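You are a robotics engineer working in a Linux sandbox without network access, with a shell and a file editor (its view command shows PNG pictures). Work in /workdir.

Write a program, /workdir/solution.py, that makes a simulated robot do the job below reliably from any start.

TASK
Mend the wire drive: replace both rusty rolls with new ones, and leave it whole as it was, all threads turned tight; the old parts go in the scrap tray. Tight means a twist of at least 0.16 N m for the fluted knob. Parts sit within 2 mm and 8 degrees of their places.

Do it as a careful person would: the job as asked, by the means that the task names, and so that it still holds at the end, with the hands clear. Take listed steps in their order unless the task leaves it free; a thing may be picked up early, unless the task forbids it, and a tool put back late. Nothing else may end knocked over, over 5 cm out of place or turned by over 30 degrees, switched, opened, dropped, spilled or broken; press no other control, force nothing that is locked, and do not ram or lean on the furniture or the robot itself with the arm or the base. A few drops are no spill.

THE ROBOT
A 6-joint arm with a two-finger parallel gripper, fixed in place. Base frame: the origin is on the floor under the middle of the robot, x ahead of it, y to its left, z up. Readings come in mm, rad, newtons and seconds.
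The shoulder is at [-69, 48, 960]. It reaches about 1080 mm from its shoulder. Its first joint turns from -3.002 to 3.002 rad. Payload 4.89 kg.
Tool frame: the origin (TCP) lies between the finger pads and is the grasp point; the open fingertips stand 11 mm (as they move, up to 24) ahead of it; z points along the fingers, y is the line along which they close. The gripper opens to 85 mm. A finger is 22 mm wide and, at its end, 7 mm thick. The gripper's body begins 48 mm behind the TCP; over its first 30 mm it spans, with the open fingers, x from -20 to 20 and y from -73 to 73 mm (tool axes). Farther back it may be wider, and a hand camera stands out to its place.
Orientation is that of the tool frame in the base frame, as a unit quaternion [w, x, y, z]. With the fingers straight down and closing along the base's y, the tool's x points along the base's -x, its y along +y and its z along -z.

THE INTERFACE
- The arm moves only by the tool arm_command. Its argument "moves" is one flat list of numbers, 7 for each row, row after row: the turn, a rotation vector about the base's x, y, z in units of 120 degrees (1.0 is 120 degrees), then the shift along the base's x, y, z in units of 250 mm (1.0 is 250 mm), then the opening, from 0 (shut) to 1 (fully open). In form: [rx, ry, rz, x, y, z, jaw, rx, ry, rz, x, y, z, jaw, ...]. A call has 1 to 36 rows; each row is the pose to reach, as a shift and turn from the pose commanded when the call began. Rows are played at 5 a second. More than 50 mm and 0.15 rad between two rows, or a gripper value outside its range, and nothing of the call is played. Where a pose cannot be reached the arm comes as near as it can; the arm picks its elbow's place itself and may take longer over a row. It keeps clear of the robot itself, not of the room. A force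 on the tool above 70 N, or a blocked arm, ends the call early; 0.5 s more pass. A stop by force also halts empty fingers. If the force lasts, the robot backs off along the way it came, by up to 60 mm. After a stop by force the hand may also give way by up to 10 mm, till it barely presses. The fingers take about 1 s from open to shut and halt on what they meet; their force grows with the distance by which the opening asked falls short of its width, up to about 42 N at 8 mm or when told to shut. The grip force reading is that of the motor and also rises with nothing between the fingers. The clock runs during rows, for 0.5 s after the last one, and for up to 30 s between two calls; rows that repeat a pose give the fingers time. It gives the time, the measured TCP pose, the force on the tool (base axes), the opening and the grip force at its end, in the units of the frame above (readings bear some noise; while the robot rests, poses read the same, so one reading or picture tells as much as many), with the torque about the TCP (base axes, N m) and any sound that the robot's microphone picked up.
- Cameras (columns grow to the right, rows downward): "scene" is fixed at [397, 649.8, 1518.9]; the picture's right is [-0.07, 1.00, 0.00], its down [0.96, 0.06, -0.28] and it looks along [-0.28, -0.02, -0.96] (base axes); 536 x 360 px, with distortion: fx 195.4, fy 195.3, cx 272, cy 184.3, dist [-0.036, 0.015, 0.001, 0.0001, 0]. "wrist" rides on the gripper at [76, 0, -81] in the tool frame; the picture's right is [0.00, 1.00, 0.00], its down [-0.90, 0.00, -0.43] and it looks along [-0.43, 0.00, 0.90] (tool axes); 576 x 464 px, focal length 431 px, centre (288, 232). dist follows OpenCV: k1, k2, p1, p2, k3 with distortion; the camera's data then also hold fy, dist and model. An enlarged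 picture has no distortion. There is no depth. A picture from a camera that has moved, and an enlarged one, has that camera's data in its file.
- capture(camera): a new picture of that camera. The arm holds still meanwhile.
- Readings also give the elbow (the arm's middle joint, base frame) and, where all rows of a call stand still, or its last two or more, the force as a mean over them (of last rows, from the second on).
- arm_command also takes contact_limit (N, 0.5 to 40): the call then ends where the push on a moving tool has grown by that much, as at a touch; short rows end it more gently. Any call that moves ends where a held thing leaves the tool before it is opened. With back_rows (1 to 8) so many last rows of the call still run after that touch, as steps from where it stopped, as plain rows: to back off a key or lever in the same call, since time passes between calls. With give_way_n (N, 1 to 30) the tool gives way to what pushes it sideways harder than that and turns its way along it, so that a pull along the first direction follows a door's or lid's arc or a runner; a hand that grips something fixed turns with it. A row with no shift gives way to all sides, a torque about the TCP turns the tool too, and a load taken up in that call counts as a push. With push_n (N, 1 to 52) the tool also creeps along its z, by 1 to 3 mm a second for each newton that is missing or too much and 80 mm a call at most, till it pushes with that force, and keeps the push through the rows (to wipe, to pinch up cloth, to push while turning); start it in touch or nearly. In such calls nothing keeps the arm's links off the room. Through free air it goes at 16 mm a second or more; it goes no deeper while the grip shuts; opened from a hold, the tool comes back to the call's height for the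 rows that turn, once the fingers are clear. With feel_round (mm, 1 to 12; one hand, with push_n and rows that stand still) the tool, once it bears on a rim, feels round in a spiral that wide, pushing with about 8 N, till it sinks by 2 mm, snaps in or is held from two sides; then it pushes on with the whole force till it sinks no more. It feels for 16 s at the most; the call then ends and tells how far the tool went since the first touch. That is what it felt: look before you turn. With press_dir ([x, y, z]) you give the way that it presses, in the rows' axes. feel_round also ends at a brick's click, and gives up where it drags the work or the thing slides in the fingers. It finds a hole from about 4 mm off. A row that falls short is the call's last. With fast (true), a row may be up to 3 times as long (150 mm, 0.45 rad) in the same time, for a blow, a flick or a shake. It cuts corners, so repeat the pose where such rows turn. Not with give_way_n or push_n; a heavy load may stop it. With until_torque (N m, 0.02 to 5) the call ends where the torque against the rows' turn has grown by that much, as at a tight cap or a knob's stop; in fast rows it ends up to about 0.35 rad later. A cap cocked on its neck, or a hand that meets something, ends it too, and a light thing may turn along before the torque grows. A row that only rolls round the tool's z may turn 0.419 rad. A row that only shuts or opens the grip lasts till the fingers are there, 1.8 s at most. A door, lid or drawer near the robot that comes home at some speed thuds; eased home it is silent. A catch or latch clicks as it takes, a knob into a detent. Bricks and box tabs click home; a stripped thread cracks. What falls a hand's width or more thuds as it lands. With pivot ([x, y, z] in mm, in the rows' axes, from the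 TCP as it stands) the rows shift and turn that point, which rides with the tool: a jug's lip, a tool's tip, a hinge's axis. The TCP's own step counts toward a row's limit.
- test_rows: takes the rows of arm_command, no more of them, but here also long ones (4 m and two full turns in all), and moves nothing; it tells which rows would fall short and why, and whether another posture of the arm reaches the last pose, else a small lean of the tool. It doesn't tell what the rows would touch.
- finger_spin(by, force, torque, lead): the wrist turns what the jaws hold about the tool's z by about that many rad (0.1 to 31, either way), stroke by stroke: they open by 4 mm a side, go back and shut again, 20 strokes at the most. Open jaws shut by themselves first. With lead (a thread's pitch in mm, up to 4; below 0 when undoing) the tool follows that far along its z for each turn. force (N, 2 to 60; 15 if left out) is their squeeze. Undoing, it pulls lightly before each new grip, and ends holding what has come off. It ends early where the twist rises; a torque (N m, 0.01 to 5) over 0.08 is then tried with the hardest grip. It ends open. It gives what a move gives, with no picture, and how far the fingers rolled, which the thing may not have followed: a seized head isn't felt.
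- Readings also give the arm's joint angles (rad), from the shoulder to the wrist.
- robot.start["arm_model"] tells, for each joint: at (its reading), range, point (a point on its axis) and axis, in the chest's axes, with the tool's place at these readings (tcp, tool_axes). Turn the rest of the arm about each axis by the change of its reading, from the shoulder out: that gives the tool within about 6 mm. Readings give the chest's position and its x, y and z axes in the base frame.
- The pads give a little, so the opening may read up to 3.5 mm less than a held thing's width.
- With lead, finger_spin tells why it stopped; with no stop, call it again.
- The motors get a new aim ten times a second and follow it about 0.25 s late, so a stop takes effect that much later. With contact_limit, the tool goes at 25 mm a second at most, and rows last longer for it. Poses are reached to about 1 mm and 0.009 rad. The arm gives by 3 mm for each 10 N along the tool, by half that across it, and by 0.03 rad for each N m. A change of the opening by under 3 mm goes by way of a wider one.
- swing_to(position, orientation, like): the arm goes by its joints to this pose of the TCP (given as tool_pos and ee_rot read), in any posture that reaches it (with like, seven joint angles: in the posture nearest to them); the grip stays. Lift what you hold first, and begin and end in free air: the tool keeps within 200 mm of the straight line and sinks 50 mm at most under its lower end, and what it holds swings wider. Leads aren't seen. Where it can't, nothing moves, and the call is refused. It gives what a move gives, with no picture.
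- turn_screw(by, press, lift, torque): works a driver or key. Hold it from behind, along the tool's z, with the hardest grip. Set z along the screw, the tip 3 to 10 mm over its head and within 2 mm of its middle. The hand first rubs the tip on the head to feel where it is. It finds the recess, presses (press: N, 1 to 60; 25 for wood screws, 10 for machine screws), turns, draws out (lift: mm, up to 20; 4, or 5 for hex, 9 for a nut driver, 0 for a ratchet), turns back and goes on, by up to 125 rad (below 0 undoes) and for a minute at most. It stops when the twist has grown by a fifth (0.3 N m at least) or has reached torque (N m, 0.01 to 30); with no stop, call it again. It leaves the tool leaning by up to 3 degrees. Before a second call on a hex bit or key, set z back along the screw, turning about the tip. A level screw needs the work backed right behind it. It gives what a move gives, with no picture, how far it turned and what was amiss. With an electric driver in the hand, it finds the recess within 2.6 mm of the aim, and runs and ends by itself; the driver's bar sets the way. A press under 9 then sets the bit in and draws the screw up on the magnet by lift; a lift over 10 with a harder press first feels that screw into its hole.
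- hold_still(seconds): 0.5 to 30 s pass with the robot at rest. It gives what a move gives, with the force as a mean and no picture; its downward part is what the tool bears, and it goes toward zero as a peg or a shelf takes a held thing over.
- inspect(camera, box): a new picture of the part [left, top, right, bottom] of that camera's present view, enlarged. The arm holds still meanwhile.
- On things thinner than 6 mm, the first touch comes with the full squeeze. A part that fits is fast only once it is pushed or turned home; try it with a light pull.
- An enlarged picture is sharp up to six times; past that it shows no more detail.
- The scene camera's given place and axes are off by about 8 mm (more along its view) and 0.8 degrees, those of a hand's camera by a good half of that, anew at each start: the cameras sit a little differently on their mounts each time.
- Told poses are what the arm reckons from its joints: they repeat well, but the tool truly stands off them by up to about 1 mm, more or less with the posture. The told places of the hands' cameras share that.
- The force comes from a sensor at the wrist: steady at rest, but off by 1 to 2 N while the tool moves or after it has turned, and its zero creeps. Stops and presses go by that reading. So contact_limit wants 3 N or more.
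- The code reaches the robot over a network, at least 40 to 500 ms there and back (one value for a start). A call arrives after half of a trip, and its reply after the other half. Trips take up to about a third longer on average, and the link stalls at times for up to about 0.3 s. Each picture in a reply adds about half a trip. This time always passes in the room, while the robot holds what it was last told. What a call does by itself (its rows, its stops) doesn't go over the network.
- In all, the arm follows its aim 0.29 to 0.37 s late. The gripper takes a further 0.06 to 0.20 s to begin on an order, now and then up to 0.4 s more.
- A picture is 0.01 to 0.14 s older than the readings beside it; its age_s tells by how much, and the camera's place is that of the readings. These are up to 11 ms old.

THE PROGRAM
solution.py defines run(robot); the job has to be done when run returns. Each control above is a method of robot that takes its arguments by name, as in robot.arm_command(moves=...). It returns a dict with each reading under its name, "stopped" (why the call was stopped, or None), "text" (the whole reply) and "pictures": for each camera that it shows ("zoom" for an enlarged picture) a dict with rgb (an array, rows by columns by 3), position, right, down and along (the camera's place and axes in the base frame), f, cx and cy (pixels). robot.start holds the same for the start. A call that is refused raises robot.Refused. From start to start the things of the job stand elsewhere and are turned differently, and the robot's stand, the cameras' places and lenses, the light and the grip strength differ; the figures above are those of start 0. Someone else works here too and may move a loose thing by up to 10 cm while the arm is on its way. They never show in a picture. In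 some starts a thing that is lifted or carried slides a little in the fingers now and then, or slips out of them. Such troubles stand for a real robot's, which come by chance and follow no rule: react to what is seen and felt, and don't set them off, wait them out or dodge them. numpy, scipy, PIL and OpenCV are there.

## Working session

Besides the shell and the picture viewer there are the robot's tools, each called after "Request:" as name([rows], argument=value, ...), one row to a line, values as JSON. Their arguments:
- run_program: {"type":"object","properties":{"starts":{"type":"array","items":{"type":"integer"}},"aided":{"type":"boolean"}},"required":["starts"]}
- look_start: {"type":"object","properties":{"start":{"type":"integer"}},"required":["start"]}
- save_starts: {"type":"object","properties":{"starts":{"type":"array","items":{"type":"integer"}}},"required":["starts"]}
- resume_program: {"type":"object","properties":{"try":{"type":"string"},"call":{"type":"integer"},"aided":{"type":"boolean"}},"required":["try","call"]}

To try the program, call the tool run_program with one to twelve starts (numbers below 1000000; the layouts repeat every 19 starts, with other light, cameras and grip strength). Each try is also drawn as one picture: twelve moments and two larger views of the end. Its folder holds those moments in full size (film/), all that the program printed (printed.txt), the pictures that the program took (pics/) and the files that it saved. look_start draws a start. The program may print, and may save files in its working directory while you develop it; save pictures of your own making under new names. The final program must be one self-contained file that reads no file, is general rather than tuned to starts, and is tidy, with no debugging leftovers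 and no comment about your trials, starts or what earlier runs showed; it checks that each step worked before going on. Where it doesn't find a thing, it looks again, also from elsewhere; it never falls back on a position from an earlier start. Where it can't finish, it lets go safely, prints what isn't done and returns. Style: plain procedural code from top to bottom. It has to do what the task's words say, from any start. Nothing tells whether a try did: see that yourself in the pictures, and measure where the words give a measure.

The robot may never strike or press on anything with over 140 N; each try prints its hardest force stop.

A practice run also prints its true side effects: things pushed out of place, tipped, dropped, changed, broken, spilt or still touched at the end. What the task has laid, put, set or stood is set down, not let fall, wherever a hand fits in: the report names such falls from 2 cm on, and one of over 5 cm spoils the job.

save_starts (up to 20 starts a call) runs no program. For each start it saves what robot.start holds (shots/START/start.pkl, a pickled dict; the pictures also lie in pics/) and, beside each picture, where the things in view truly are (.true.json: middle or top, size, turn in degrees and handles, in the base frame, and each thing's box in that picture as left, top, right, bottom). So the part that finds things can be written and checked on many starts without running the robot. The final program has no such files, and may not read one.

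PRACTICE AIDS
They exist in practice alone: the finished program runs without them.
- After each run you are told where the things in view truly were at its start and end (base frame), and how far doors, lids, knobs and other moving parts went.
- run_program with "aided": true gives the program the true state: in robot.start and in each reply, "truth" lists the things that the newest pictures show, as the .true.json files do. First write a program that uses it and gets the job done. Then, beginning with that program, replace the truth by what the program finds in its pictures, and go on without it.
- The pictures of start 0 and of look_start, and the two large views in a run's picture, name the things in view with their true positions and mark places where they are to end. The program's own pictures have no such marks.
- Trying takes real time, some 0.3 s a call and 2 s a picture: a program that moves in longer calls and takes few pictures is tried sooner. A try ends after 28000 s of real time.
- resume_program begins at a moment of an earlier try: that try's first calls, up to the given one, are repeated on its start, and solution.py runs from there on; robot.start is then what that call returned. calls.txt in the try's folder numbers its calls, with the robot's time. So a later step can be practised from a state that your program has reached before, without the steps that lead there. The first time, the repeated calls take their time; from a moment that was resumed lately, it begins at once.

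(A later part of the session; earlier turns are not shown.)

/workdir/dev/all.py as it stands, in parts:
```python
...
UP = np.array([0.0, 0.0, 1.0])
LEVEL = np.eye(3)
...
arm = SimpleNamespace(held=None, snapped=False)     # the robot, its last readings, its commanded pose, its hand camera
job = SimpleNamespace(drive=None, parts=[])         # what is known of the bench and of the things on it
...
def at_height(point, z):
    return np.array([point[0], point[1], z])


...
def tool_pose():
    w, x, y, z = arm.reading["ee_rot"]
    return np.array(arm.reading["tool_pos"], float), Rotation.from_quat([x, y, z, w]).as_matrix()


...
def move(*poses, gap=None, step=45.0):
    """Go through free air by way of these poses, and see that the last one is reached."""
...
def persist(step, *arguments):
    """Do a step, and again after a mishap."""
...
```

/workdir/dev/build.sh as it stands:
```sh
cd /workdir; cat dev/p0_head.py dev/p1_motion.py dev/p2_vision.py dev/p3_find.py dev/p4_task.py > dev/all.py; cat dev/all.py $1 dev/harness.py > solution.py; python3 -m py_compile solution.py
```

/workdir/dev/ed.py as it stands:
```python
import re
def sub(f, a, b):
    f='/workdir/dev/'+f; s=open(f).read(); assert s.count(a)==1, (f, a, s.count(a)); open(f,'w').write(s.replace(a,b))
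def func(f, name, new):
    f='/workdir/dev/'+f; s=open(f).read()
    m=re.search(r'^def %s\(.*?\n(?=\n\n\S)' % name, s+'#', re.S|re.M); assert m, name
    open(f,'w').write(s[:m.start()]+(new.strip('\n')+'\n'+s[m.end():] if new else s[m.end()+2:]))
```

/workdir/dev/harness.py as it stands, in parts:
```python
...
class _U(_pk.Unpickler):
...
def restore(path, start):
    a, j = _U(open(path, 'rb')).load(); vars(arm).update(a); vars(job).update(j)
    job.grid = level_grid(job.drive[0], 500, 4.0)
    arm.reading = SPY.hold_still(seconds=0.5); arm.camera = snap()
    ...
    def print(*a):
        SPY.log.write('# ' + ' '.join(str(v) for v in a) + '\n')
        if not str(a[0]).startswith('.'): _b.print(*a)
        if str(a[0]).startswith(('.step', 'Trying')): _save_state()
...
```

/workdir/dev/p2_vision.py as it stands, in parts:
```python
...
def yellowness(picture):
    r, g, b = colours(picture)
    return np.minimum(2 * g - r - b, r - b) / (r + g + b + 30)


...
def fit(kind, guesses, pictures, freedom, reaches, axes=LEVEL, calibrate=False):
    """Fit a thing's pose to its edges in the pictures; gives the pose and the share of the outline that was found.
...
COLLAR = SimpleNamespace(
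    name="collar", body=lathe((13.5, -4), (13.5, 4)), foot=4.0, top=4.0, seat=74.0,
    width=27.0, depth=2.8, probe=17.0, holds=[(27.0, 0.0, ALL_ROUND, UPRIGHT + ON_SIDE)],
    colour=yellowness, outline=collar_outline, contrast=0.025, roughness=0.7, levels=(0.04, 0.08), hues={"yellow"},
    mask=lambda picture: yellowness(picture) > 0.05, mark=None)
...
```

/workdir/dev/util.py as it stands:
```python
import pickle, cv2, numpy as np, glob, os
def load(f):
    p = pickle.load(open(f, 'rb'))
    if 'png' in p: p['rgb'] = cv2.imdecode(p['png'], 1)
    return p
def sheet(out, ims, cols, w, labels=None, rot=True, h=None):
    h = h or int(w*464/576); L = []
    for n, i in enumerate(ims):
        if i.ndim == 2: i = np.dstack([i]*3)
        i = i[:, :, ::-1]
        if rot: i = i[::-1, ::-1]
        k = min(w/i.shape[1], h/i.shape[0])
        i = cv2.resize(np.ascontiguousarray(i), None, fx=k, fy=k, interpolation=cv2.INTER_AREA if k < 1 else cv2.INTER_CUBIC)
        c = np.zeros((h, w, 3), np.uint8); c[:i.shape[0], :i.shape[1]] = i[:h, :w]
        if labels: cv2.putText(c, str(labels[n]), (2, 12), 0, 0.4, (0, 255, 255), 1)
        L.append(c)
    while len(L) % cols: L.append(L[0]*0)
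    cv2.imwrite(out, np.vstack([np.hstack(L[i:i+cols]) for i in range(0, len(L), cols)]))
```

Request:
run_program(starts=[212,202,203,206,208,300,301,302,303,304,305,306], aided=true)

```text
start 212: the program ran to its end; ended at 921 s after 420 calls; force stops 0; side effects: none; picture: runs/029_start212/film.png
truly, at the start (base frame, mm): new roll middle [48.0, 892.0, 758.0], turned -24.0 degrees; new roll middle [156.0, 634.0, 746.0], turned -18.0 degrees; roll guard middle [187.0, 711.0, 824.0], turned -45.0 degrees; roll scrap top [354.0, 552.0, 744.0], turned -45.0 degrees; scrap tray middle [354.0, 552.0, 757.0], turned -45.0 degrees
truly, at the end (base frame, mm): new roll middle [165.0, 734.0, 804.0], turned 31.0 degrees; brass collar middle [165.0, 733.0, 814.0], turned -47.0 degrees; fluted knob middle [165.0, 733.0, 826.0], turned -43.0 degrees; roll guard middle [187.0, 711.0, 824.0], turned -45.0 degrees; rusty roll middle [360.0, 579.0, 750.0], turned -130.0 degrees; rusty roll middle [348.0, 529.0, 750.0], turned -135.0 degrees; roll scrap top [354.0, 552.0, 744.0], turned -45.0 degrees; scrap tray middle [354.0, 552.0, 757.0], turned -45.0 degrees; leaflet middle [457.0, 845.0, 873.0], turned -55.0 degrees; green roll board middle [4.0, 872.0, 752.0], turned -15.0 degrees
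Done: both rolls are new, the knobs are tight and the guard is back on.
real 977 s, cpu 8 s

start 202: the program ran to its end; ended at 920 s after 428 calls; force stops 0; side effects: none; picture: runs/029_start202/film.png
truly, at the start (base frame, mm): new roll middle [251.0, 592.0, 746.0], turned 31.0 degrees; new roll middle [69.0, 750.0, 746.0], turned 11.0 degrees; roll guard middle [329.0, 640.0, 824.0], turned -45.0 degrees; roll scrap top [495.0, 481.0, 744.0], turned -45.0 degrees; scrap tray middle [495.0, 481.0, 757.0], turned -45.0 degrees
truly, at the end (base frame, mm): brass collar middle [306.0, 663.0, 814.0], turned -46.0 degrees; new roll middle [306.0, 663.0, 804.0], turned 38.0 degrees; fluted knob middle [306.0, 663.0, 826.0], turned -25.0 degrees; roll guard middle [329.0, 640.0, 824.0], turned -45.0 degrees; rusty roll middle [501.0, 508.0, 750.0], turned -135.0 degrees; rusty roll middle [490.0, 457.0, 750.0], turned -135.0 degrees; roll scrap top [495.0, 481.0, 744.0], turned -45.0 degrees; scrap tray middle [495.0, 481.0, 757.0], turned -45.0 degrees; green roll board middle [199.0, 848.0, 752.0], turned -45.0 degrees; leaflet middle [632.0, 786.0, 873.0], turned -50.0 degrees
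Trying again: the new roll left the fingers.
Done: both rolls are new, the knobs are tight and the guard is back on.
real 923 s, cpu 9 s

start 203: the program ran to its end; ended at 941 s after 435 calls; force stops 0; side effects: none; picture: runs/029_start203/film.png
truly, at the start (base frame, mm): new roll middle [636.0, -8.0, 746.0], turned 38.0 degrees; new roll middle [830.0, 2.0, 758.0], turned 8.0 degrees; roll guard middle [735.0, -230.0, 824.0], turned -90.0 degrees; rusty roll middle [735.0, -198.0, 804.0], turned -90.0 degrees; roll scrap top [740.0, -460.0, 744.0], turned -90.0 degrees; green roll board middle [798.0, 53.0, 752.0], turned -90.0 degrees
truly, at the end (base frame, mm): new roll middle [735.0, -262.0, 804.0], turned 13.0 degrees; brass collar middle [735.0, -198.0, 814.0], turned -92.0 degrees; new roll middle [735.0, -198.0, 804.0], turned 75.0 degrees; brass collar middle [735.0, -262.0, 814.0], turned -92.0 degrees; fluted knob middle [735.0, -198.0, 826.0], turned 147.0 degrees; fluted knob middle [735.0, -262.0, 826.0], turned 158.0 degrees; roll guard middle [735.0, -230.0, 824.0], turned -90.0 degrees; rusty roll middle [764.0, -446.0, 750.0], turned 0.0 degrees; rusty roll middle [720.0, -472.0, 750.0], turned 0.0 degrees; roll scrap top [740.0, -460.0, 744.0], turned -90.0 degrees; scrap tray middle [740.0, -460.0, 757.0], turned -90.0 degrees; leaflet middle [1068.0, -235.0, 873.0], turned -86.0 degrees; green roll board middle [798.0, 53.0, 752.0], turned -90.0 degrees
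Trying again: the new roll left the fingers.
Done: both rolls are new, the knobs are tight and the guard is back on.
real 1051 s, cpu 8 s

start 206: the program ran to its end; ended at 847 s after 431 calls; force stops 0; side effects: none; picture: runs/029_start206/film.png
truly, at the start (base frame, mm): new roll middle [624.0, 663.0, 758.0], turned -130.0 degrees; new roll middle [483.0, 515.0, 746.0], turned 48.0 degrees; roll guard middle [585.0, 370.0, 824.0], turned -90.0 degrees; roll scrap top [590.0, 140.0, 744.0], turned -90.0 degrees; scrap tray middle [590.0, 140.0, 757.0], turned -90.0 degrees
truly, at the end (base frame, mm): new roll middle [585.0, 402.0, 804.0], turned -90.0 degrees; brass collar middle [585.0, 402.0, 814.0], turned -92.0 degrees; fluted knob middle [585.0, 402.0, 826.0], turned -85.0 degrees; roll guard middle [585.0, 370.0, 824.0], turned -90.0 degrees; rusty roll middle [613.0, 153.0, 750.0], turned 180.0 degrees; rusty roll middle [569.0, 125.0, 750.0], turned -180.0 degrees; roll scrap top [590.0, 140.0, 744.0], turned -90.0 degrees; scrap tray middle [590.0, 140.0, 757.0], turned -90.0 degrees; green roll board middle [660.0, 586.0, 752.0], turned -92.0 degrees; leaflet middle [897.0, 360.0, 873.0], turned -89.0 degrees
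Trying again: the guard left the fingers.
Done: both rolls are new, the knobs are tight and the guard is back on.
real 903 s, cpu 10 s

start 208: the program ran to its end; ended at 868 s after 425 calls; force stops 0; side effects: none; picture: runs/029_start208/film.png
truly, at the start (base frame, mm): new roll middle [537.0, 509.0, 753.0], turned -153.0 degrees; new roll middle [445.0, 669.0, 746.0], turned -56.0 degrees; roll guard middle [535.0, 370.0, 824.0], turned -90.0 degrees; roll scrap top [540.0, 140.0, 744.0], turned -90.0 degrees; scrap tray middle [540.0, 140.0, 757.0], turned -90.0 degrees
truly, at the end (base frame, mm): brass collar middle [535.0, 402.0, 814.0], turned -91.0 degrees; new roll middle [535.0, 402.0, 804.0], turned -46.0 degrees; fluted knob middle [535.0, 402.0, 826.0], turned -99.0 degrees; roll guard middle [535.0, 370.0, 824.0], turned -90.0 degrees; rusty roll middle [562.0, 154.0, 750.0], turned -180.0 degrees; rusty roll middle [518.0, 125.0, 750.0], turned 180.0 degrees; roll scrap top [540.0, 140.0, 744.0], turned -90.0 degrees; scrap tray middle [540.0, 140.0, 757.0], turned -90.0 degrees; green roll board middle [625.0, 635.0, 752.0], turned -89.0 degrees; leaflet middle [882.0, 308.0, 873.0], turned -85.0 degrees
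Trying again: the guard left the fingers.
Done: both rolls are new, the knobs are tight and the guard is back on.
real 971 s, cpu 10 s

start 300: the program ran to its end; ended at 879 s after 452 calls; force stops 0; side effects: none; picture: runs/029_start300/film.png
truly, at the start (base frame, mm): new roll middle [536.0, 760.0, 746.0], turned -165.0 degrees; new roll middle [570.0, 642.0, 746.0], turned -2.0 degrees; roll guard middle [635.0, 470.0, 824.0], turned -90.0 degrees; roll scrap top [640.0, 240.0, 744.0], turned -90.0 degrees
truly, at the end (base frame, mm): new roll middle [635.0, 502.0, 804.0], turned -156.0 degrees; brass collar middle [635.0, 502.0, 814.0], turned -91.0 degrees; fluted knob middle [635.0, 502.0, 826.0], turned -79.0 degrees; roll guard middle [635.0, 470.0, 824.0], turned -90.0 degrees; rusty roll middle [620.0, 226.0, 750.0], turned -180.0 degrees; scrap tray middle [640.0, 240.0, 757.0], turned -90.0 degrees; leaflet middle [958.0, 492.0, 873.0], turned -85.0 degrees; green roll board middle [709.0, 724.0, 752.0], turned -95.0 degrees
Trying again: the rusty roll left the fingers.
Trying again: the rusty roll left the fingers.
Done: both rolls are new, the knobs are tight and the guard is back on.
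real 923 s, cpu 9 s

start 301: the program ran to its end; ended at 860 s after 419 calls; force stops 0; side effects: none; picture: runs/029_start301/film.png
truly, at the start (base frame, mm): new roll middle [624.0, 663.0, 758.0], turned -130.0 degrees; new roll middle [483.0, 515.0, 746.0], turned 48.0 degrees; roll guard middle [585.0, 370.0, 824.0], turned -90.0 degrees; rusty roll middle [585.0, 338.0, 804.0], turned -90.0 degrees; roll scrap top [590.0, 140.0, 744.0], turned -90.0 degrees; scrap tray middle [590.0, 140.0, 757.0], turned -90.0 degrees; leaflet middle [897.0, 360.0, 873.0], turned -89.0 degrees
truly, at the end (base frame, mm): new roll middle [585.0, 402.0, 804.0], turned -109.0 degrees; brass collar middle [585.0, 402.0, 814.0], turned -91.0 degrees; fluted knob middle [585.0, 402.0, 826.0], turned -83.0 degrees; roll guard middle [585.0, 370.0, 824.0], turned -90.0 degrees; rusty roll middle [614.0, 155.0, 750.0], turned -180.0 degrees; rusty roll middle [569.0, 127.0, 750.0], turned 180.0 degrees; roll scrap top [590.0, 140.0, 744.0], turned -90.0 degrees; scrap tray middle [590.0, 140.0, 757.0], turned -90.0 degrees; green roll board middle [660.0, 586.0, 752.0], turned -92.0 degrees; leaflet middle [897.0, 360.0, 873.0], turned -89.0 degrees
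Done: both rolls are new, the knobs are tight and the guard is back on.
real 879 s, cpu 8 s

start 302: the program ran to its end; ended at 908 s after 431 calls; force stops 0; side effects: none; picture: runs/029_start302/film.png
truly, at the start (base frame, mm): new roll middle [499.0, 720.0, 758.0], turned 108.0 degrees; new roll middle [555.0, 635.0, 758.0], turned -17.0 degrees; roll guard middle [535.0, 420.0, 824.0], turned -90.0 degrees; roll scrap top [540.0, 190.0, 744.0], turned -90.0 degrees; scrap tray middle [540.0, 190.0, 757.0], turned -90.0 degrees
truly, at the end (base frame, mm): new roll middle [535.0, 452.0, 804.0], turned 117.0 degrees; brass collar middle [535.0, 452.0, 814.0], turned -92.0 degrees; fluted knob middle [535.0, 452.0, 826.0], turned -95.0 degrees; roll guard middle [535.0, 420.0, 824.0], turned -90.0 degrees; scrap tray middle [540.0, 190.0, 757.0], turned -90.0 degrees; green roll board middle [580.0, 652.0, 752.0], turned -102.0 degrees; leaflet middle [905.0, 314.0, 873.0], turned -90.0 degrees
Trying again: the collar is no longer where it was.
Done: both rolls are new, the knobs are tight and the guard is back on.
real 999 s, cpu 8 s

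start 303: the program ran to its end; ended at 996 s after 420 calls; force stops 0; side effects: none; picture: runs/029_start303/film.png
truly, at the start (base frame, mm): new roll middle [537.0, 509.0, 753.0], turned -153.0 degrees; new roll middle [445.0, 669.0, 746.0], turned -56.0 degrees; roll guard middle [535.0, 370.0, 824.0], turned -90.0 degrees; roll scrap top [540.0, 140.0, 744.0], turned -90.0 degrees; scrap tray middle [540.0, 140.0, 757.0], turned -90.0 degrees
truly, at the end (base frame, mm): brass collar middle [535.0, 402.0, 814.0], turned -91.0 degrees; new roll middle [535.0, 402.0, 804.0], turned -46.0 degrees; fluted knob middle [535.0, 402.0, 826.0], turned -84.0 degrees; roll guard middle [535.0, 370.0, 824.0], turned -90.0 degrees; rusty roll middle [563.0, 155.0, 750.0], turned -180.0 degrees; rusty roll middle [519.0, 126.0, 750.0], turned -180.0 degrees; roll scrap top [540.0, 140.0, 744.0], turned -90.0 degrees; scrap tray middle [540.0, 140.0, 757.0], turned -90.0 degrees; green roll board middle [625.0, 636.0, 752.0], turned -89.0 degrees; leaflet middle [882.0, 308.0, 873.0], turned -85.0 degrees
Done: both rolls are new, the knobs are tight and the guard is back on.
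real 1053 s, cpu 8 s

start 304: the program ran to its end; ended at 957 s after 475 calls; force stops 0; side effects: none; picture: runs/029_start304/film.png
truly, at the start (base frame, mm): new roll middle [673.0, 777.0, 758.0], turned 176.0 degrees; new roll middle [718.0, 619.0, 753.0], turned 156.0 degrees; roll guard middle [635.0, 470.0, 824.0], turned -90.0 degrees; roll scrap top [640.0, 240.0, 744.0], turned -90.0 degrees
truly, at the end (base frame, mm): brass collar middle [635.0, 502.0, 814.0], turned -92.0 degrees; new roll middle [635.0, 502.0, 804.0], turned -15.0 degrees; fluted knob middle [635.0, 502.0, 826.0], turned -93.0 degrees; roll guard middle [635.0, 470.0, 824.0], turned -90.0 degrees; rusty roll middle [664.0, 253.0, 750.0], turned -180.0 degrees; rusty roll middle [618.0, 226.0, 750.0], turned 97.0 degrees; roll scrap top [640.0, 240.0, 744.0], turned -90.0 degrees; scrap tray middle [640.0, 240.0, 757.0], turned -90.0 degrees; leaflet middle [964.0, 534.0, 873.0], turned -84.0 degrees; green roll board middle [706.0, 743.0, 752.0], turned -96.0 degrees
Trying again: the knob left the fingers.
Trying again: the collar left the fingers.
Trying again: the rusty roll left the fingers.
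Trying again: the new roll left the fingers.
Done: both rolls are new, the knobs are tight and the guard is back on.
real 1063 s, cpu 10 s

start 305: the program ran to its end; ended at 939 s after 452 calls; force stops 0; side effects: none; picture: runs/029_start305/film.png
truly, at the start (base frame, mm): new roll middle [498.0, 535.0, 754.0], turned -155.0 degrees; new roll middle [482.0, 740.0, 758.0], turned 87.0 degrees; roll guard middle [535.0, 420.0, 824.0], turned -90.0 degrees; roll scrap top [540.0, 190.0, 744.0], turned -90.0 degrees
truly, at the end (base frame, mm): brass collar middle [535.0, 452.0, 814.0], turned -92.0 degrees; new roll middle [535.0, 452.0, 804.0], turned 106.0 degrees; fluted knob middle [535.0, 452.0, 826.0], turned -94.0 degrees; roll guard middle [535.0, 420.0, 824.0], turned -90.0 degrees; scrap tray middle [540.0, 190.0, 757.0], turned -90.0 degrees; leaflet middle [843.0, 343.0, 873.0], turned -73.0 degrees; green roll board middle [517.0, 681.0, 752.0], turned -61.0 degrees
Done: both rolls are new, the knobs are tight and the guard is back on.
real 1017 s, cpu 10 s

start 306: the program ran to its end; ended at 859 s after 439 calls; force stops 0; side effects: none; picture: runs/029_start306/film.png
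truly, at the start (base frame, mm): new roll middle [641.0, 608.0, 758.0], turned 167.0 degrees; new roll middle [564.0, 627.0, 758.0], turned 141.0 degrees; roll guard middle [585.0, 320.0, 824.0], turned -90.0 degrees; rusty roll middle [585.0, 352.0, 804.0], turned -90.0 degrees; roll scrap top [590.0, 90.0, 744.0], turned -90.0 degrees
truly, at the end (base frame, mm): brass collar middle [585.0, 352.0, 814.0], turned -91.0 degrees; new roll middle [585.0, 352.0, 804.0], turned -169.0 degrees; fluted knob middle [585.0, 352.0, 826.0], turned -86.0 degrees; roll guard middle [585.0, 320.0, 824.0], turned -90.0 degrees; rusty roll middle [614.0, 105.0, 750.0], turned -179.0 degrees; rusty roll middle [570.0, 77.0, 750.0], turned 180.0 degrees; roll scrap top [590.0, 90.0, 744.0], turned -90.0 degrees; scrap tray middle [590.0, 90.0, 757.0], turned -90.0 degrees; green roll board middle [656.0, 541.0, 752.0], turned -84.0 degrees; leaflet middle [934.0, 348.0, 873.0], turned -84.0 degrees
Trying again: the new roll is no longer where it was.
Done: both rolls are new, the knobs are tight and the guard is back on.
real 917 s, cpu 8 s
```

```bash
cd /workdir && ls dev/x_*; cat dev/x_res*.py 2>/dev/null | head -40; grep -n "\.step" runs/029_start212/log.txt | head -6; ls runs/029_start212/state*; sed -n 119,129p runs/028_start212/calls.txt; grep -n "\.step" -B3 -A3 dev/p4_task.py
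```

```text
dev/x_common.py
dev/x_drop.py
23:# .step take the guard off 33.8
38:# .step take a knob off 60.8
83:# .step take a knob off 168.4
128:# .step take a collar off 278.5
142:# .step take a collar off 302.0
156:# .step scrap a rusty roll 325.2
runs/029_start212/state019.pk
runs/029_start212/state031.pk
runs/029_start212/state074.pk
runs/029_start212/state117.pk
runs/029_start212/state128.pk
runs/029_start212/state139.pk
runs/029_start212/state154.pk
runs/029_start212/state169.pk
runs/029_start212/state188.pk
runs/029_start212/state208.pk
runs/029_start212/state223.pk
runs/029_start212/state238.pk
runs/029_start212/state320.pk
runs/029_start212/state401.pk
119 283.4 s arm_command
120 285.2 s arm_command
121 285.4 s inspect
122 287.6 s arm_command
123 291.9 s arm_command
124 293.1 s arm_command
125 294.8 s arm_command
126 297.1 s arm_command
127 300.0 s arm_command
128 300.2 s capture
129 304.5 s arm_command
430-        persist(measure_drive)
431-        steps = list_steps(persist(survey_bench))
432-        while steps:
433:            print(".step", steps[0][0], arm.reading["t"])
434-            persist(*steps[0][1:])
435-            steps.pop(0)
436-        move((arm.pos + 80 * UP, arm.rot))
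```

```bash
cd /workdir && cat > dev/x_res.py <<'P'


# ---- development: go on from a resumed moment
import base64 as _b64
def run(robot):
    open('st.pk', 'wb').write(_b64.b64decode(STATE))
    restore('st.pk', robot.start)
    arm.pos, arm.rot = tool_pose(); arm.gap = arm.reading['finger_gap']
    guard, k1, k2, c1, c2, r1, r2, n1, n2 = job.parts
    c1.lost, c1.seated, c1.pose = True, False, (at_height(arm.pos, 830), LEVEL)
    steps = ([(bring, c, park) for c in (c1, c2)] + [(scrap, r) for r in (r1, r2)] + [(bring, p, seat) for p in (n1, n2, c1, c2)])
    for step in steps:
        persist(*step)
    move((arm.pos + 150 * UP, arm.rot))
P
python3 -c "
import base64;print('STATE =',base64.b64encode(open('runs/029_start212/state117.pk','rb').read()))" >> dev/x_res.py; bash dev/build.sh dev/x_res.py
```

```text
(no output)
```

Request:
resume_program(try="028_start212", call=126)

```text
start 212: the program ran to its end; ended at 683 s after 168 calls; force stops 0; side effects: none; picture: runs/030_start212/film.png
truly, at the start (base frame, mm): new roll middle [48.0, 892.0, 758.0], turned -24.0 degrees; new roll middle [156.0, 634.0, 746.0], turned -18.0 degrees; roll guard middle [187.0, 711.0, 824.0], turned -45.0 degrees; roll scrap top [354.0, 552.0, 744.0], turned -45.0 degrees; scrap tray middle [354.0, 552.0, 757.0], turned -45.0 degrees
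truly, at the end (base frame, mm): new roll middle [165.0, 733.0, 804.0], turned 31.0 degrees; brass collar middle [165.0, 733.0, 814.0], turned -46.0 degrees; new roll middle [210.0, 688.0, 804.0], turned -101.0 degrees; brass collar middle [210.0, 688.0, 814.0], turned 68.0 degrees; fluted knob middle [8.0, 594.0, 748.0], turned -16.0 degrees; fluted knob middle [64.0, 539.0, 748.0], turned 7.0 degrees; roll guard middle [188.0, 455.0, 774.0], turned -45.0 degrees; rusty roll middle [360.0, 579.0, 750.0], turned -135.0 degrees; rusty roll middle [349.0, 528.0, 750.0], turned -135.0 degrees; roll scrap top [354.0, 552.0, 744.0], turned -45.0 degrees; green roll board middle [4.0, 872.0, 752.0], turned -15.0 degrees; leaflet middle [457.0, 845.0, 873.0], turned -55.0 degrees; scrap tray middle [354.0, 552.0, 757.0], turned -45.0 degrees
Trying again: the collar was not gripped.
Trying again: the collar is no longer where it was.
real 344 s, cpu 11 s
```

```bash
cd /workdir && sed -n 1,75p runs/030_start212/log.txt | cut -c1-210
```

```text
1 restore t298 [132.6, 612.4, 902.0] h135 l0 F[0.0, 0.2, -0.1] Tz0.0 g8.1 
2 restore>snap PIC
3 pick>take_from_bench>locate>search_at>look_at>travel>move t302 [126.0, 593.8, 1023.4] h71 l14 F[1.5, 0.6, 0.3] Tz0.02 g85.2 
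4 pick>take_from_bench>locate>search_at>look_at>snap PIC
5 pick>take_from_bench>locate>search_at>close_look>look_at>travel>move t304 [162.6, 594.1, 929.1] h104 l0 F[0.6, -0.2, -0.1] Tz0.04 g85.2 
6 pick>take_from_bench>locate>search_at>close_look>look_at>snap PIC
7 pick>take_from_bench>locate>search_at>close_look>look_at>travel>move t308 [129.9, 606.7, 925.0] h34 l0 F[2.3, -0.2, -0.5] Tz0.16 g85.2 
8 pick>take_from_bench>locate>search_at>close_look>look_at>snap PIC
# .close collar [156.5 632.5 756.6] 4.3 0.5 0.0
9 pick>take_from_bench>locate>search_at>look_all_round>look_at>travel>move t313 [194.8, 639.1, 904.5] h-176 l0 F[-0.5, 0.3, 0.0] Tz-0.03 g85.2 
10 pick>take_from_bench>locate>search_at>look_all_round>look_at>snap PIC
11 pick>take_from_bench>locate>search_at>look_all_round>look_at>travel>move t317 [167.0, 602.6, 904.8] h104 l0 F[0.7, 0.2, -0.2] Tz0.03 g85.2 
12 pick>take_from_bench>locate>search_at>look_all_round>look_at>snap PIC
13 pick>take_from_bench>locate>search_at>look_all_round>look_at>travel>move t320 [129.7, 616.5, 904.4] h35 l0 F[2.6, -0.3, 0.0] Tz0.16 g85.2 
14 pick>take_from_bench>locate>search_at>look_all_round>look_at>snap PIC
15 pick>take_from_bench>locate>search_at>look_all_round>look_at>travel>move t324 [133.7, 662.3, 904.4] h-45 l0 F[4.8, -0.7, -0.3] Tz0.34 g85.2 
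16 pick>take_from_bench>locate>search_at>look_all_round>look_at>snap PIC
# .close collar [158.3 635.6 757.2] body [-0.3   0.36  0.89] 0.71 4
# .plan collar -3.8 1.4 [ 0.3  -0.36 -0.89] (27.0, 41.0)
17 pick>take_from_bench>travel>move t331 [145.2, 651.7, 796.2] h44 l28 F[1.6, 0.9, -0.2] Tz0.04 g40.8 
18 pick>take_from_bench>last_look>snap PIC
# .confirm collar [-2.04  0.64  0.  ] 0.47
19 pick>take_from_bench>creep t334 [150.2, 643.3, 775.5] h44 l28 F[-0.2, 0.4, 0.4] Tz-0.02 g40.8 
20 pick>take_from_bench>set_gap t336 [150.2, 644.7, 780.2] h44 l28 F[0.0, 0.8, 9.6] Tz-0.05 g0.0 
21 pick>take_from_bench>set_gap t338 [150.2, 644.6, 780.5] h44 l28 F[0.4, 0.0, -0.2] Tz-0.03 g40.8 
22 pick>take_from_bench>move t339 [142.9, 652.0, 796.9] h44 l28 F[0.1, 0.0, -0.3] Tz-0.02 g40.8 
# Trying again: the collar was not gripped.
23 back_off>set_gap t341 [143.1, 652.0, 796.9] h44 l28 F[0.2, -0.1, -0.5] Tz-0.02 g48.8 
24 back_off>move t343 [143.1, 651.9, 902.0] h44 l28 F[0.5, 0.0, -0.4] Tz-0.04 g48.8 
25 pick>take_from_bench>locate>search_at>look_at>travel>move t345 [151.1, 617.3, 1023.5] h69 l14 F[-0.5, 0.0, 0.7] Tz-0.06 g84.8 
26 pick>take_from_bench>locate>search_at>look_at>snap PIC
27 pick>take_from_bench>locate>search_at>close_look>look_at>travel>move t348 [178.6, 596.8, 908.0] h103 l0 F[-1.2, -1.1, 0.3] Tz-0.12 g84.8 
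28 pick>take_from_bench>locate>search_at>close_look>look_at>snap PIC
29 pick>take_from_bench>locate>search_at>close_look>look_at>travel>move t351 [140.8, 610.5, 908.1] h34 l0 F[1.0, -1.3, 0.0] Tz0.02 g84.8 
30 pick>take_from_bench>locate>search_at>close_look>look_at>snap PIC
# .close collar [170.3 630.5 756.8] 4.4 0.59375 0.0
# .plan collar -7.4 2.8 [-0.  0. -1.] (27.0, 32.0)
31 pick>take_from_bench>travel>move t360 [170.6, 630.5, 800.1] h-140 l0 F[-1.7, -1.0, 0.1] Tz-0.14 g32.0 
32 pick>take_from_bench>last_look>snap PIC
# .confirm collar [-2.63 -2.1   0.  ] 0.45
# Trying again: the collar is no longer where it was.
33 back_off>set_gap t362 [170.6, 630.5, 800.2] h-140 l0 F[-1.6, -0.7, 0.1] Tz-0.14 g40.0 
34 back_off>move t364 [170.4, 630.5, 902.3] h-140 l0 F[-1.5, -0.8, -0.6] Tz-0.17 g40.0 
35 pick>take_from_bench>locate>search_at>look_at>travel>move t370 [162.6, 612.3, 1022.8] h68 l14 F[-0.6, -0.2, 0.6] Tz-0.06 g85.2 
36 pick>take_from_bench>locate>search_at>look_at>snap PIC
37 pick>take_from_bench>locate>search_at>close_look>look_at>travel>move t372 [178.1, 597.1, 905.2] h102 l0 F[-1.0, -0.6, 0.1] Tz-0.11 g85.2 
38 pick>take_from_bench>locate>search_at>close_look>look_at>snap PIC
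39 pick>take_from_bench>locate>search_at>close_look>look_at>travel>move t375 [140.8, 610.3, 909.0] h34 l0 F[0.8, -1.1, -0.4] Tz0.01 g85.2 
40 pick>take_from_bench>locate>search_at>close_look>look_at>snap PIC
# .close collar [170.2 630.4 756.9] 3.3 0.6171875 0.0
# .plan collar -7.4 2.9 [ 0. -0. -1.] (27.0, 32.0)
41 pick>take_from_bench>travel>move t380 [170.2, 630.1, 800.5] h40 l0 F[0.8, -1.2, 0.0] Tz0.0 g32.0 
42 pick>take_from_bench>last_look>snap PIC
# .confirm collar [0.59 0.55 0.  ] 0.86
43 pick>take_from_bench>creep t382 [170.7, 631.4, 776.5] h40 l0 F[-0.4, 0.1, 0.1] Tz0.02 g32.0 
44 pick>take_from_bench>set_gap t384 [170.7, 631.4, 776.5] h40 l0 F[-0.3, 0.1, 0.1] Tz0.02 g26.8 
45 pick>take_from_bench>lift_clear>move t386 [170.6, 631.5, 792.4] h40 l0 F[-0.4, 0.3, -0.4] Tz0.0 g26.8 
46 park>carry>move t391 [68.3, 647.2, 784.7] h135 l0 F[-2.0, 0.2, -0.4] Tz-0.17 g26.8 
47 park>look_in_hand>snap PIC
# .hand collar [ 66.31 649.61 762.02] moved [-3.32 -0.31  1.93] [ 0.  12.9 -0. ] 0.97
48 park>lay_on_bench>set_down>move t393 [73.5, 641.1, 784.5] h135 l13 F[-2.2, -0.4, -1.0] Tz-0.17 g26.8 
49 park>lay_on_bench>set_down>creep t395 [73.4, 640.6, 767.1] h135 l13 F[-0.1, 0.0, 0.3] Tz0.0 g26.8 stopped in row 8: the force on the tool changed 
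50 park>lay_on_bench>set_down>creep t397 [73.4, 640.6, 767.1] h135 l13 F[0.1, 0.1, 0.4] Tz0.01 g26.8 
51 park>lay_on_bench>release>set_gap t398 [73.4, 640.6, 767.1] h135 l13 F[0.1, -0.3, 0.1] Tz0.0 g35.6 
52 pick>take_from_drive>travel>move t401 [165.3, 733.3, 858.2] h135 l0 F[0.0, 0.7, 0.7] Tz-0.01 g39.6 
53 pick>take_from_drive>creep t403 [165.2, 733.5, 834.4] h135 l0 F[-0.1, -0.2, -0.1] Tz-0.03 g39.6 
54 pick>take_from_drive>set_gap t405 [165.2, 733.4, 834.5] h135 l0 F[-0.2, 0.1, 0.2] Tz-0.02 g26.8 
55 pick>take_from_drive>look_in_hand>snap PIC
# .hand collar [165.44 734.08 814.12] moved [-0.46 -0.75 -0.38] [-0.  -0.6 -0. ] 0.84
56 pick>take_from_drive>draw_off>creep t408 [165.2, 733.2, 856.9] h135 l0 F[0.1, -0.2, -0.5] Tz0.01 g26.8 
57 park>carry>move t414 [-0.3, 685.4, 784.1] h135 l1 F[0.3, 0.0, -0.4] Tz-0.01 g26.8 
58 park>look_in_hand>snap PIC
# .hand collar [ -3.05 689.12 761.39] moved [-4.46  0.1   2.28] [ 0.  13.3 -0. ] 1.0
59 park>lay_on_bench>set_down>move t416 [6.1, 679.2, 784.9] h135 l13 F[0.0, -0.7, -1.1] Tz-0.01 g26.8 
60 park>lay_on_bench>set_down>creep t419 [6.2, 679.6, 766.4] h135 l12 F[0.3, 0.4, 0.7] Tz0.03 g26.8 stopped in row 8: the force on the tool changed 
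```

```bash
cd /workdir/dev && cat > t9.py <<'P'
import sys; sys.argv=sys.argv[:1]
from t7 import *
def tr(p,at): return min((np.array(t['centre']) for t in p['truth'] if 'collar' in t['name']),key=lambda c:np.linalg.norm(c-at),default=at*np.nan)
cs=[]
for d in ['../runs/030_start212']+sorted(glob.glob('../runs/029_*'))+sorted(glob.glob('../runs/025_*')):
    L=open(d+'/log.txt').read().split('\n'); pics=[]
    for l in L:
        if 'PIC' in l: pics.append(int(l.split()[0]))
        m=re.match(r'# \.(close|hand) collar \[(.*?)\] (?!body)',l)
        if m: cs.append((d,m[1],np.array(m[2].split(),float),pics[-2:] if m[1]=='close' else pics[-1:]))
out={}
for d,what,at,pics in cs:
    P=[load(d+'/v%03d.pkl'%n) for n in pics]; arm.camera_error=P[0]['err']; row=[]
    for clip in (-9,-0.03,-0.015):
        COLLAR.colour=lambda p:np.maximum(yellowness(p),clip)
        if what=='close': pose,s=fit(COLLAR,[(at,LEVEL)]*2,P,[10,10,20,.6,.6,0],(4,2,1.5,1.2))
        else:
            arm.reading=P[0]['reading']; pose,s=fit(COLLAR,[(at,LEVEL)],P,[4,1,1.5,.005,.1,.005],(3,2,1.2,1),axes=tool_pose()[1])
        e=np.linalg.norm(pose[0]-tr(P[-1],at)) if P[0]['truth'] else np.nan
        row.append((e,s))
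        if '030' in d and what=='close': print(pics,clip,pose[0].round(1),round(s,2))
    out.setdefault(what,[]).append(row)
for k,v in out.items():
    v=np.array(v); print(k,len(v),'err median',np.nanmedian(v[:,:,0],0).round(2),'90%',np.nanpercentile(v[:,:,0],90,axis=0).round(2),'share mean',v[:,:,1].mean(0).round(2),'10%',np.percentile(v[:,:,1],10,axis=0).round(2))
P
python3 t9.py
```

```text
Traceback (most recent call last):
  File "/workdir/dev/t9.py", line 10, in <module>
    if m: cs.append((d,m[1],np.array(m[2].split(),float),pics[-2:] if m[1]=='close' else pics[-1:]))
                            ~~~~~~~~^^^^^^^^^^^^^^^^^^^^
ValueError: could not convert string to float: '757.2]'
```

```bash
cd /workdir/dev && sed -i 's/collar \\\[(\.\*?)\\\] (?!body)/collar \\[([^]]*)\\] (?!body)/' t9.py && python3 t9.py
```

```text
[6, 8] -9 [156.4 632.5 756.3] 0.53
[6, 8] -0.03 [158.7 635.5 756. ] 0.59
[6, 8] -0.015 [158.  634.8 758. ] 0.6
[28, 30] -9 [170.3 630.5 756.8] 0.63
[28, 30] -0.03 [170.3 630.6 756.7] 0.62
[28, 30] -0.015 [170.2 630.5 756.5] 0.6
[38, 40] -9 [170.2 630.4 756.9] 0.62
[38, 40] -0.03 [170.3 630.4 756.4] 0.63
[38, 40] -0.015 [170.2 630.4 756.3] 0.62
close 18 err median [1.92 2.1  2.1 ] 90% [3.09 3.1  3.15] share mean [0.81 0.81 0.8 ] 10% [0.63 0.63 0.61]
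hand 133 err median [1.54 1.5  1.47] 90% [2.17 2.11 2.13] share mean [0.91 0.91 0.91] 10% [0.88 0.86 0.86]
```

```bash
cd /workdir/dev && python3 - <<'P'
from ed import *
sub('p2_vision.py','''    return np.minimum(2 * g - r - b, r - b) / (r + g + b + 30)''','''    return np.maximum(np.minimum(2 * g - r - b, r - b) / (r + g + b + 30), -0.03)''')
P
cd ..; bash dev/build.sh; grep -c "left the fingers" runs/02[16789]_*/printed.txt | grep -v ":0"
```

```text
runs/021_start17/printed.txt:2
runs/021_start2/printed.txt:4
runs/026_start103/printed.txt:1
runs/026_start107/printed.txt:1
runs/027_start202/printed.txt:2
runs/027_start203/printed.txt:1
runs/027_start206/printed.txt:2
runs/027_start208/printed.txt:1
runs/028_start212/printed.txt:1
runs/029_start202/printed.txt:1
runs/029_start203/printed.txt:1
runs/029_start206/printed.txt:1
runs/029_start208/printed.txt:1
runs/029_start300/printed.txt:2
runs/029_start304/printed.txt:4
```

Request:
run_program(starts=[2,17,103,107,202,203,206,208,212,300,304], aided=true)

```text
start 2: the program ran to its end; ended at 878 s after 421 calls; force stops 0; side effects: none; picture: runs/031_start2/film.png
truly, at the start (base frame, mm): new roll middle [641.0, 608.0, 758.0], turned 167.0 degrees; new roll middle [564.0, 627.0, 758.0], turned 141.0 degrees; roll guard middle [585.0, 320.0, 824.0], turned -90.0 degrees; rusty roll middle [585.0, 288.0, 804.0], turned -90.0 degrees; roll scrap top [590.0, 90.0, 744.0], turned -90.0 degrees
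truly, at the end (base frame, mm): new roll middle [585.0, 288.0, 804.0], turned -142.0 degrees; brass collar middle [585.0, 352.0, 814.0], turned -92.0 degrees; new roll middle [585.0, 352.0, 804.0], turned -169.0 degrees; fluted knob middle [585.0, 352.0, 826.0], turned -77.0 degrees; roll guard middle [585.0, 320.0, 824.0], turned -90.0 degrees; rusty roll middle [614.0, 105.0, 750.0], turned -180.0 degrees; rusty roll middle [570.0, 76.0, 750.0], turned -180.0 degrees; roll scrap top [590.0, 90.0, 744.0], turned -90.0 degrees; scrap tray middle [590.0, 90.0, 757.0], turned -90.0 degrees; green roll board middle [656.0, 541.0, 752.0], turned -84.0 degrees; leaflet middle [934.0, 348.0, 873.0], turned -84.0 degrees
Done: both rolls are new, the knobs are tight and the guard is back on.
real 867 s, cpu 8 s

start 17: the program ran to its end; ended at 887 s after 427 calls; force stops 0; side effects: none; picture: runs/031_start17/film.png
truly, at the start (base frame, mm): new roll middle [499.0, 720.0, 758.0], turned 108.0 degrees; new roll middle [555.0, 635.0, 758.0], turned -17.0 degrees; roll guard middle [535.0, 420.0, 824.0], turned -90.0 degrees; roll scrap top [540.0, 190.0, 744.0], turned -90.0 degrees
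truly, at the end (base frame, mm): new roll middle [535.0, 452.0, 804.0], turned 117.0 degrees; brass collar middle [535.0, 452.0, 814.0], turned -84.0 degrees; fluted knob middle [535.0, 452.0, 826.0], turned -84.0 degrees; roll guard middle [535.0, 420.0, 824.0], turned -90.0 degrees; scrap tray middle [540.0, 190.0, 757.0], turned -90.0 degrees; green roll board middle [580.0, 652.0, 752.0], turned -102.0 degrees; leaflet middle [905.0, 314.0, 873.0], turned -90.0 degrees
Trying again: the new roll is no longer where it was.
Done: both rolls are new, the knobs are tight and the guard is back on.
real 879 s, cpu 9 s

start 103: the program ran to its end; ended at 868 s after 424 calls; force stops 0; side effects: none; picture: runs/031_start103/film.png
truly, at the start (base frame, mm): new roll middle [584.0, 808.0, 758.0], turned 26.0 degrees; new roll middle [560.0, 733.0, 758.0], turned -77.0 degrees; roll guard middle [635.0, 470.0, 824.0], turned -90.0 degrees; roll scrap top [640.0, 240.0, 744.0], turned -90.0 degrees
truly, at the end (base frame, mm): new roll middle [635.0, 502.0, 804.0], turned 25.0 degrees; brass collar middle [635.0, 502.0, 814.0], turned -91.0 degrees; fluted knob middle [635.0, 502.0, 826.0], turned -94.0 degrees; roll guard middle [635.0, 470.0, 824.0], turned -90.0 degrees; rusty roll middle [663.0, 255.0, 750.0], turned 180.0 degrees; rusty roll middle [618.0, 227.0, 750.0], turned 180.0 degrees; roll scrap top [640.0, 240.0, 744.0], turned -90.0 degrees; scrap tray middle [640.0, 240.0, 757.0], turned -90.0 degrees; green roll board middle [665.0, 711.0, 752.0], turned -88.0 degrees; leaflet middle [951.0, 497.0, 873.0], turned -88.0 degrees
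Done: both rolls are new, the knobs are tight and the guard is back on.
real 849 s, cpu 9 s

start 107: the program ran to its end; ended at 949 s after 429 calls; force stops 0; side effects: none; picture: runs/031_start107/film.png
truly, at the start (base frame, mm): new roll middle [251.0, 592.0, 746.0], turned 31.0 degrees; new roll middle [69.0, 750.0, 746.0], turned 11.0 degrees; roll guard middle [329.0, 640.0, 824.0], turned -45.0 degrees; roll scrap top [495.0, 481.0, 744.0], turned -45.0 degrees; scrap tray middle [495.0, 481.0, 757.0], turned -45.0 degrees
truly, at the end (base frame, mm): brass collar middle [306.0, 662.0, 814.0], turned -46.0 degrees; new roll middle [306.0, 663.0, 804.0], turned 35.0 degrees; fluted knob middle [306.0, 663.0, 826.0], turned -22.0 degrees; roll guard middle [329.0, 640.0, 824.0], turned -45.0 degrees; rusty roll middle [502.0, 507.0, 750.0], turned -135.0 degrees; rusty roll middle [491.0, 457.0, 750.0], turned -135.0 degrees; roll scrap top [495.0, 481.0, 744.0], turned -45.0 degrees; scrap tray middle [495.0, 481.0, 757.0], turned -45.0 degrees; green roll board middle [199.0, 848.0, 752.0], turned -45.0 degrees; leaflet middle [632.0, 786.0, 873.0], turned -50.0 degrees
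Trying again: the guard left the fingers.
Done: both rolls are new, the knobs are tight and the guard is back on.
real 893 s, cpu 11 s

start 202: the program ran to its end; ended at 926 s after 432 calls; force stops 0; side effects: none; picture: runs/031_start202/film.png
truly, at the start (base frame, mm): new roll middle [251.0, 592.0, 746.0], turned 31.0 degrees; new roll middle [69.0, 750.0, 746.0], turned 11.0 degrees; roll guard middle [329.0, 640.0, 824.0], turned -45.0 degrees; roll scrap top [495.0, 481.0, 744.0], turned -45.0 degrees; scrap tray middle [495.0, 481.0, 757.0], turned -45.0 degrees
truly, at the end (base frame, mm): brass collar middle [306.0, 662.0, 814.0], turned -46.0 degrees; new roll middle [306.0, 663.0, 804.0], turned 35.0 degrees; fluted knob middle [306.0, 663.0, 826.0], turned -25.0 degrees; roll guard middle [329.0, 640.0, 824.0], turned -45.0 degrees; rusty roll middle [500.0, 508.0, 750.0], turned -135.0 degrees; rusty roll middle [490.0, 457.0, 750.0], turned -135.0 degrees; roll scrap top [495.0, 481.0, 744.0], turned -45.0 degrees; scrap tray middle [495.0, 481.0, 757.0], turned -45.0 degrees; green roll board middle [199.0, 848.0, 752.0], turned -45.0 degrees; leaflet middle [632.0, 786.0, 873.0], turned -50.0 degrees
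Trying again: the new roll left the fingers.
Done: both rolls are new, the knobs are tight and the guard is back on.
real 883 s, cpu 9 s

start 203: the program ran to its end; ended at 971 s after 442 calls; force stops 0; side effects: none; picture: runs/031_start203/film.png
truly, at the start (base frame, mm): new roll middle [636.0, -8.0, 746.0], turned 38.0 degrees; new roll middle [830.0, 2.0, 758.0], turned 8.0 degrees; roll guard middle [735.0, -230.0, 824.0], turned -90.0 degrees; rusty roll middle [735.0, -198.0, 804.0], turned -90.0 degrees; roll scrap top [740.0, -460.0, 744.0], turned -90.0 degrees; green roll board middle [798.0, 53.0, 752.0], turned -90.0 degrees
truly, at the end (base frame, mm): new roll middle [735.0, -262.0, 804.0], turned -23.0 degrees; brass collar middle [735.0, -198.0, 814.0], turned -91.0 degrees; new roll middle [735.0, -198.0, 804.0], turned 75.0 degrees; brass collar middle [735.0, -261.0, 814.0], turned -92.0 degrees; fluted knob middle [735.0, -198.0, 826.0], turned 157.0 degrees; fluted knob middle [735.0, -262.0, 826.0], turned 160.0 degrees; roll guard middle [735.0, -230.0, 824.0], turned -90.0 degrees; rusty roll middle [763.0, -446.0, 750.0], turned 0.0 degrees; rusty roll middle [720.0, -473.0, 750.0], turned 0.0 degrees; roll scrap top [740.0, -460.0, 744.0], turned -90.0 degrees; scrap tray middle [740.0, -460.0, 757.0], turned -90.0 degrees; leaflet middle [1068.0, -235.0, 873.0], turned -86.0 degrees; green roll board middle [798.0, 53.0, 752.0], turned -90.0 degrees
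Trying again: the knob left the fingers.
Done: both rolls are new, the knobs are tight and the guard is back on.
real 939 s, cpu 9 s

start 206: the program ran to its end; ended at 876 s after 447 calls; force stops 0; side effects: none; picture: runs/031_start206/film.png
truly, at the start (base frame, mm): new roll middle [624.0, 663.0, 758.0], turned -130.0 degrees; new roll middle [483.0, 515.0, 746.0], turned 48.0 degrees; roll guard middle [585.0, 370.0, 824.0], turned -90.0 degrees; roll scrap top [590.0, 140.0, 744.0], turned -90.0 degrees; scrap tray middle [590.0, 140.0, 757.0], turned -90.0 degrees
truly, at the end (base frame, mm): new roll middle [585.0, 402.0, 804.0], turned -90.0 degrees; brass collar middle [585.0, 402.0, 814.0], turned -92.0 degrees; fluted knob middle [585.0, 402.0, 826.0], turned -81.0 degrees; roll guard middle [585.0, 370.0, 824.0], turned -90.0 degrees; rusty roll middle [613.0, 154.0, 750.0], turned -103.0 degrees; rusty roll middle [569.0, 124.0, 750.0], turned -180.0 degrees; roll scrap top [590.0, 140.0, 744.0], turned -90.0 degrees; scrap tray middle [590.0, 140.0, 757.0], turned -90.0 degrees; green roll board middle [660.0, 586.0, 752.0], turned -92.0 degrees; leaflet middle [897.0, 360.0, 873.0], turned -89.0 degrees
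Trying again: the rusty roll left the fingers.
Trying again: the guard left the fingers.
Done: both rolls are new, the knobs are tight and the guard is back on.
real 880 s, cpu 13 s

start 208: the program ran to its end; ended at 872 s after 430 calls; force stops 0; side effects: none; picture: runs/031_start208/film.png
truly, at the start (base frame, mm): new roll middle [537.0, 509.0, 753.0], turned -153.0 degrees; new roll middle [445.0, 669.0, 746.0], turned -56.0 degrees; roll guard middle [535.0, 370.0, 824.0], turned -90.0 degrees; roll scrap top [540.0, 140.0, 744.0], turned -90.0 degrees; scrap tray middle [540.0, 140.0, 757.0], turned -90.0 degrees
truly, at the end (base frame, mm): brass collar middle [535.0, 402.0, 814.0], turned -91.0 degrees; new roll middle [535.0, 402.0, 804.0], turned -46.0 degrees; fluted knob middle [535.0, 402.0, 826.0], turned -78.0 degrees; roll guard middle [535.0, 370.0, 824.0], turned -90.0 degrees; rusty roll middle [563.0, 154.0, 750.0], turned 174.0 degrees; rusty roll middle [519.0, 125.0, 750.0], turned 180.0 degrees; roll scrap top [540.0, 140.0, 744.0], turned -90.0 degrees; scrap tray middle [540.0, 140.0, 757.0], turned -90.0 degrees; green roll board middle [625.0, 635.0, 752.0], turned -89.0 degrees; leaflet middle [882.0, 308.0, 873.0], turned -85.0 degrees
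Trying again: the guard left the fingers.
Done: both rolls are new, the knobs are tight and the guard is back on.
real 852 s, cpu 12 s

start 212: the program ran to its end; ended at 1093 s after 504 calls; force stops 0; side effects: none; picture: runs/031_start212/film.png
truly, at the start (base frame, mm): new roll middle [48.0, 892.0, 758.0], turned -24.0 degrees; new roll middle [156.0, 634.0, 746.0], turned -18.0 degrees; roll guard middle [187.0, 711.0, 824.0], turned -45.0 degrees; roll scrap top [354.0, 552.0, 744.0], turned -45.0 degrees; scrap tray middle [354.0, 552.0, 757.0], turned -45.0 degrees
truly, at the end (base frame, mm): new roll middle [165.0, 734.0, 804.0], turned 30.0 degrees; brass collar middle [165.0, 733.0, 814.0], turned -46.0 degrees; fluted knob middle [165.0, 733.0, 826.0], turned -52.0 degrees; roll guard middle [187.0, 711.0, 824.0], turned -45.0 degrees; rusty roll middle [360.0, 578.0, 750.0], turned -31.0 degrees; rusty roll middle [348.0, 528.0, 750.0], turned -135.0 degrees; roll scrap top [354.0, 552.0, 744.0], turned -45.0 degrees; scrap tray middle [354.0, 552.0, 757.0], turned -45.0 degrees; leaflet middle [457.0, 845.0, 873.0], turned -55.0 degrees; green roll board middle [4.0, 872.0, 752.0], turned -15.0 degrees
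Trying again: the rusty roll left the fingers.
Done: both rolls are new, the knobs are tight and the guard is back on.
real 1021 s, cpu 14 s

start 300: the program ran to its end; ended at 869 s after 446 calls; force stops 0; side effects: none; picture: runs/031_start300/film.png
truly, at the start (base frame, mm): new roll middle [536.0, 760.0, 746.0], turned -165.0 degrees; new roll middle [570.0, 642.0, 746.0], turned -2.0 degrees; roll guard middle [635.0, 470.0, 824.0], turned -90.0 degrees; roll scrap top [640.0, 240.0, 744.0], turned -90.0 degrees
truly, at the end (base frame, mm): new roll middle [635.0, 502.0, 804.0], turned -160.0 degrees; brass collar middle [635.0, 502.0, 814.0], turned -91.0 degrees; fluted knob middle [635.0, 502.0, 826.0], turned -93.0 degrees; roll guard middle [635.0, 470.0, 824.0], turned -90.0 degrees; rusty roll middle [620.0, 226.0, 750.0], turned 180.0 degrees; scrap tray middle [640.0, 240.0, 757.0], turned -90.0 degrees; leaflet middle [958.0, 492.0, 873.0], turned -85.0 degrees; green roll board middle [709.0, 724.0, 752.0], turned -95.0 degrees
Trying again: the new roll left the fingers.
Trying again: the knob is no longer where it was.
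Done: both rolls are new, the knobs are tight and the guard is back on.
real 850 s, cpu 9 s

start 304: the program ran to its end; ended at 906 s after 444 calls; force stops 0; side effects: none; picture: runs/031_start304/film.png
truly, at the start (base frame, mm): new roll middle [673.0, 777.0, 758.0], turned 176.0 degrees; new roll middle [718.0, 619.0, 753.0], turned 156.0 degrees; roll guard middle [635.0, 470.0, 824.0], turned -90.0 degrees; roll scrap top [640.0, 240.0, 744.0], turned -90.0 degrees
truly, at the end (base frame, mm): brass collar middle [635.0, 502.0, 814.0], turned -91.0 degrees; new roll middle [635.0, 502.0, 804.0], turned -15.0 degrees; fluted knob middle [635.0, 502.0, 826.0], turned -33.0 degrees; roll guard middle [635.0, 470.0, 824.0], turned -90.0 degrees; rusty roll middle [663.0, 254.0, 750.0], turned -174.0 degrees; rusty roll middle [619.0, 225.0, 750.0], turned -180.0 degrees; roll scrap top [640.0, 240.0, 744.0], turned -90.0 degrees; scrap tray middle [640.0, 240.0, 757.0], turned -90.0 degrees; leaflet middle [964.0, 534.0, 873.0], turned -84.0 degrees; green roll board middle [706.0, 743.0, 752.0], turned -96.0 degrees
Trying again: the knob left the fingers.
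Done: both rolls are new, the knobs are tight and the guard is back on.
real 876 s, cpu 9 s
```

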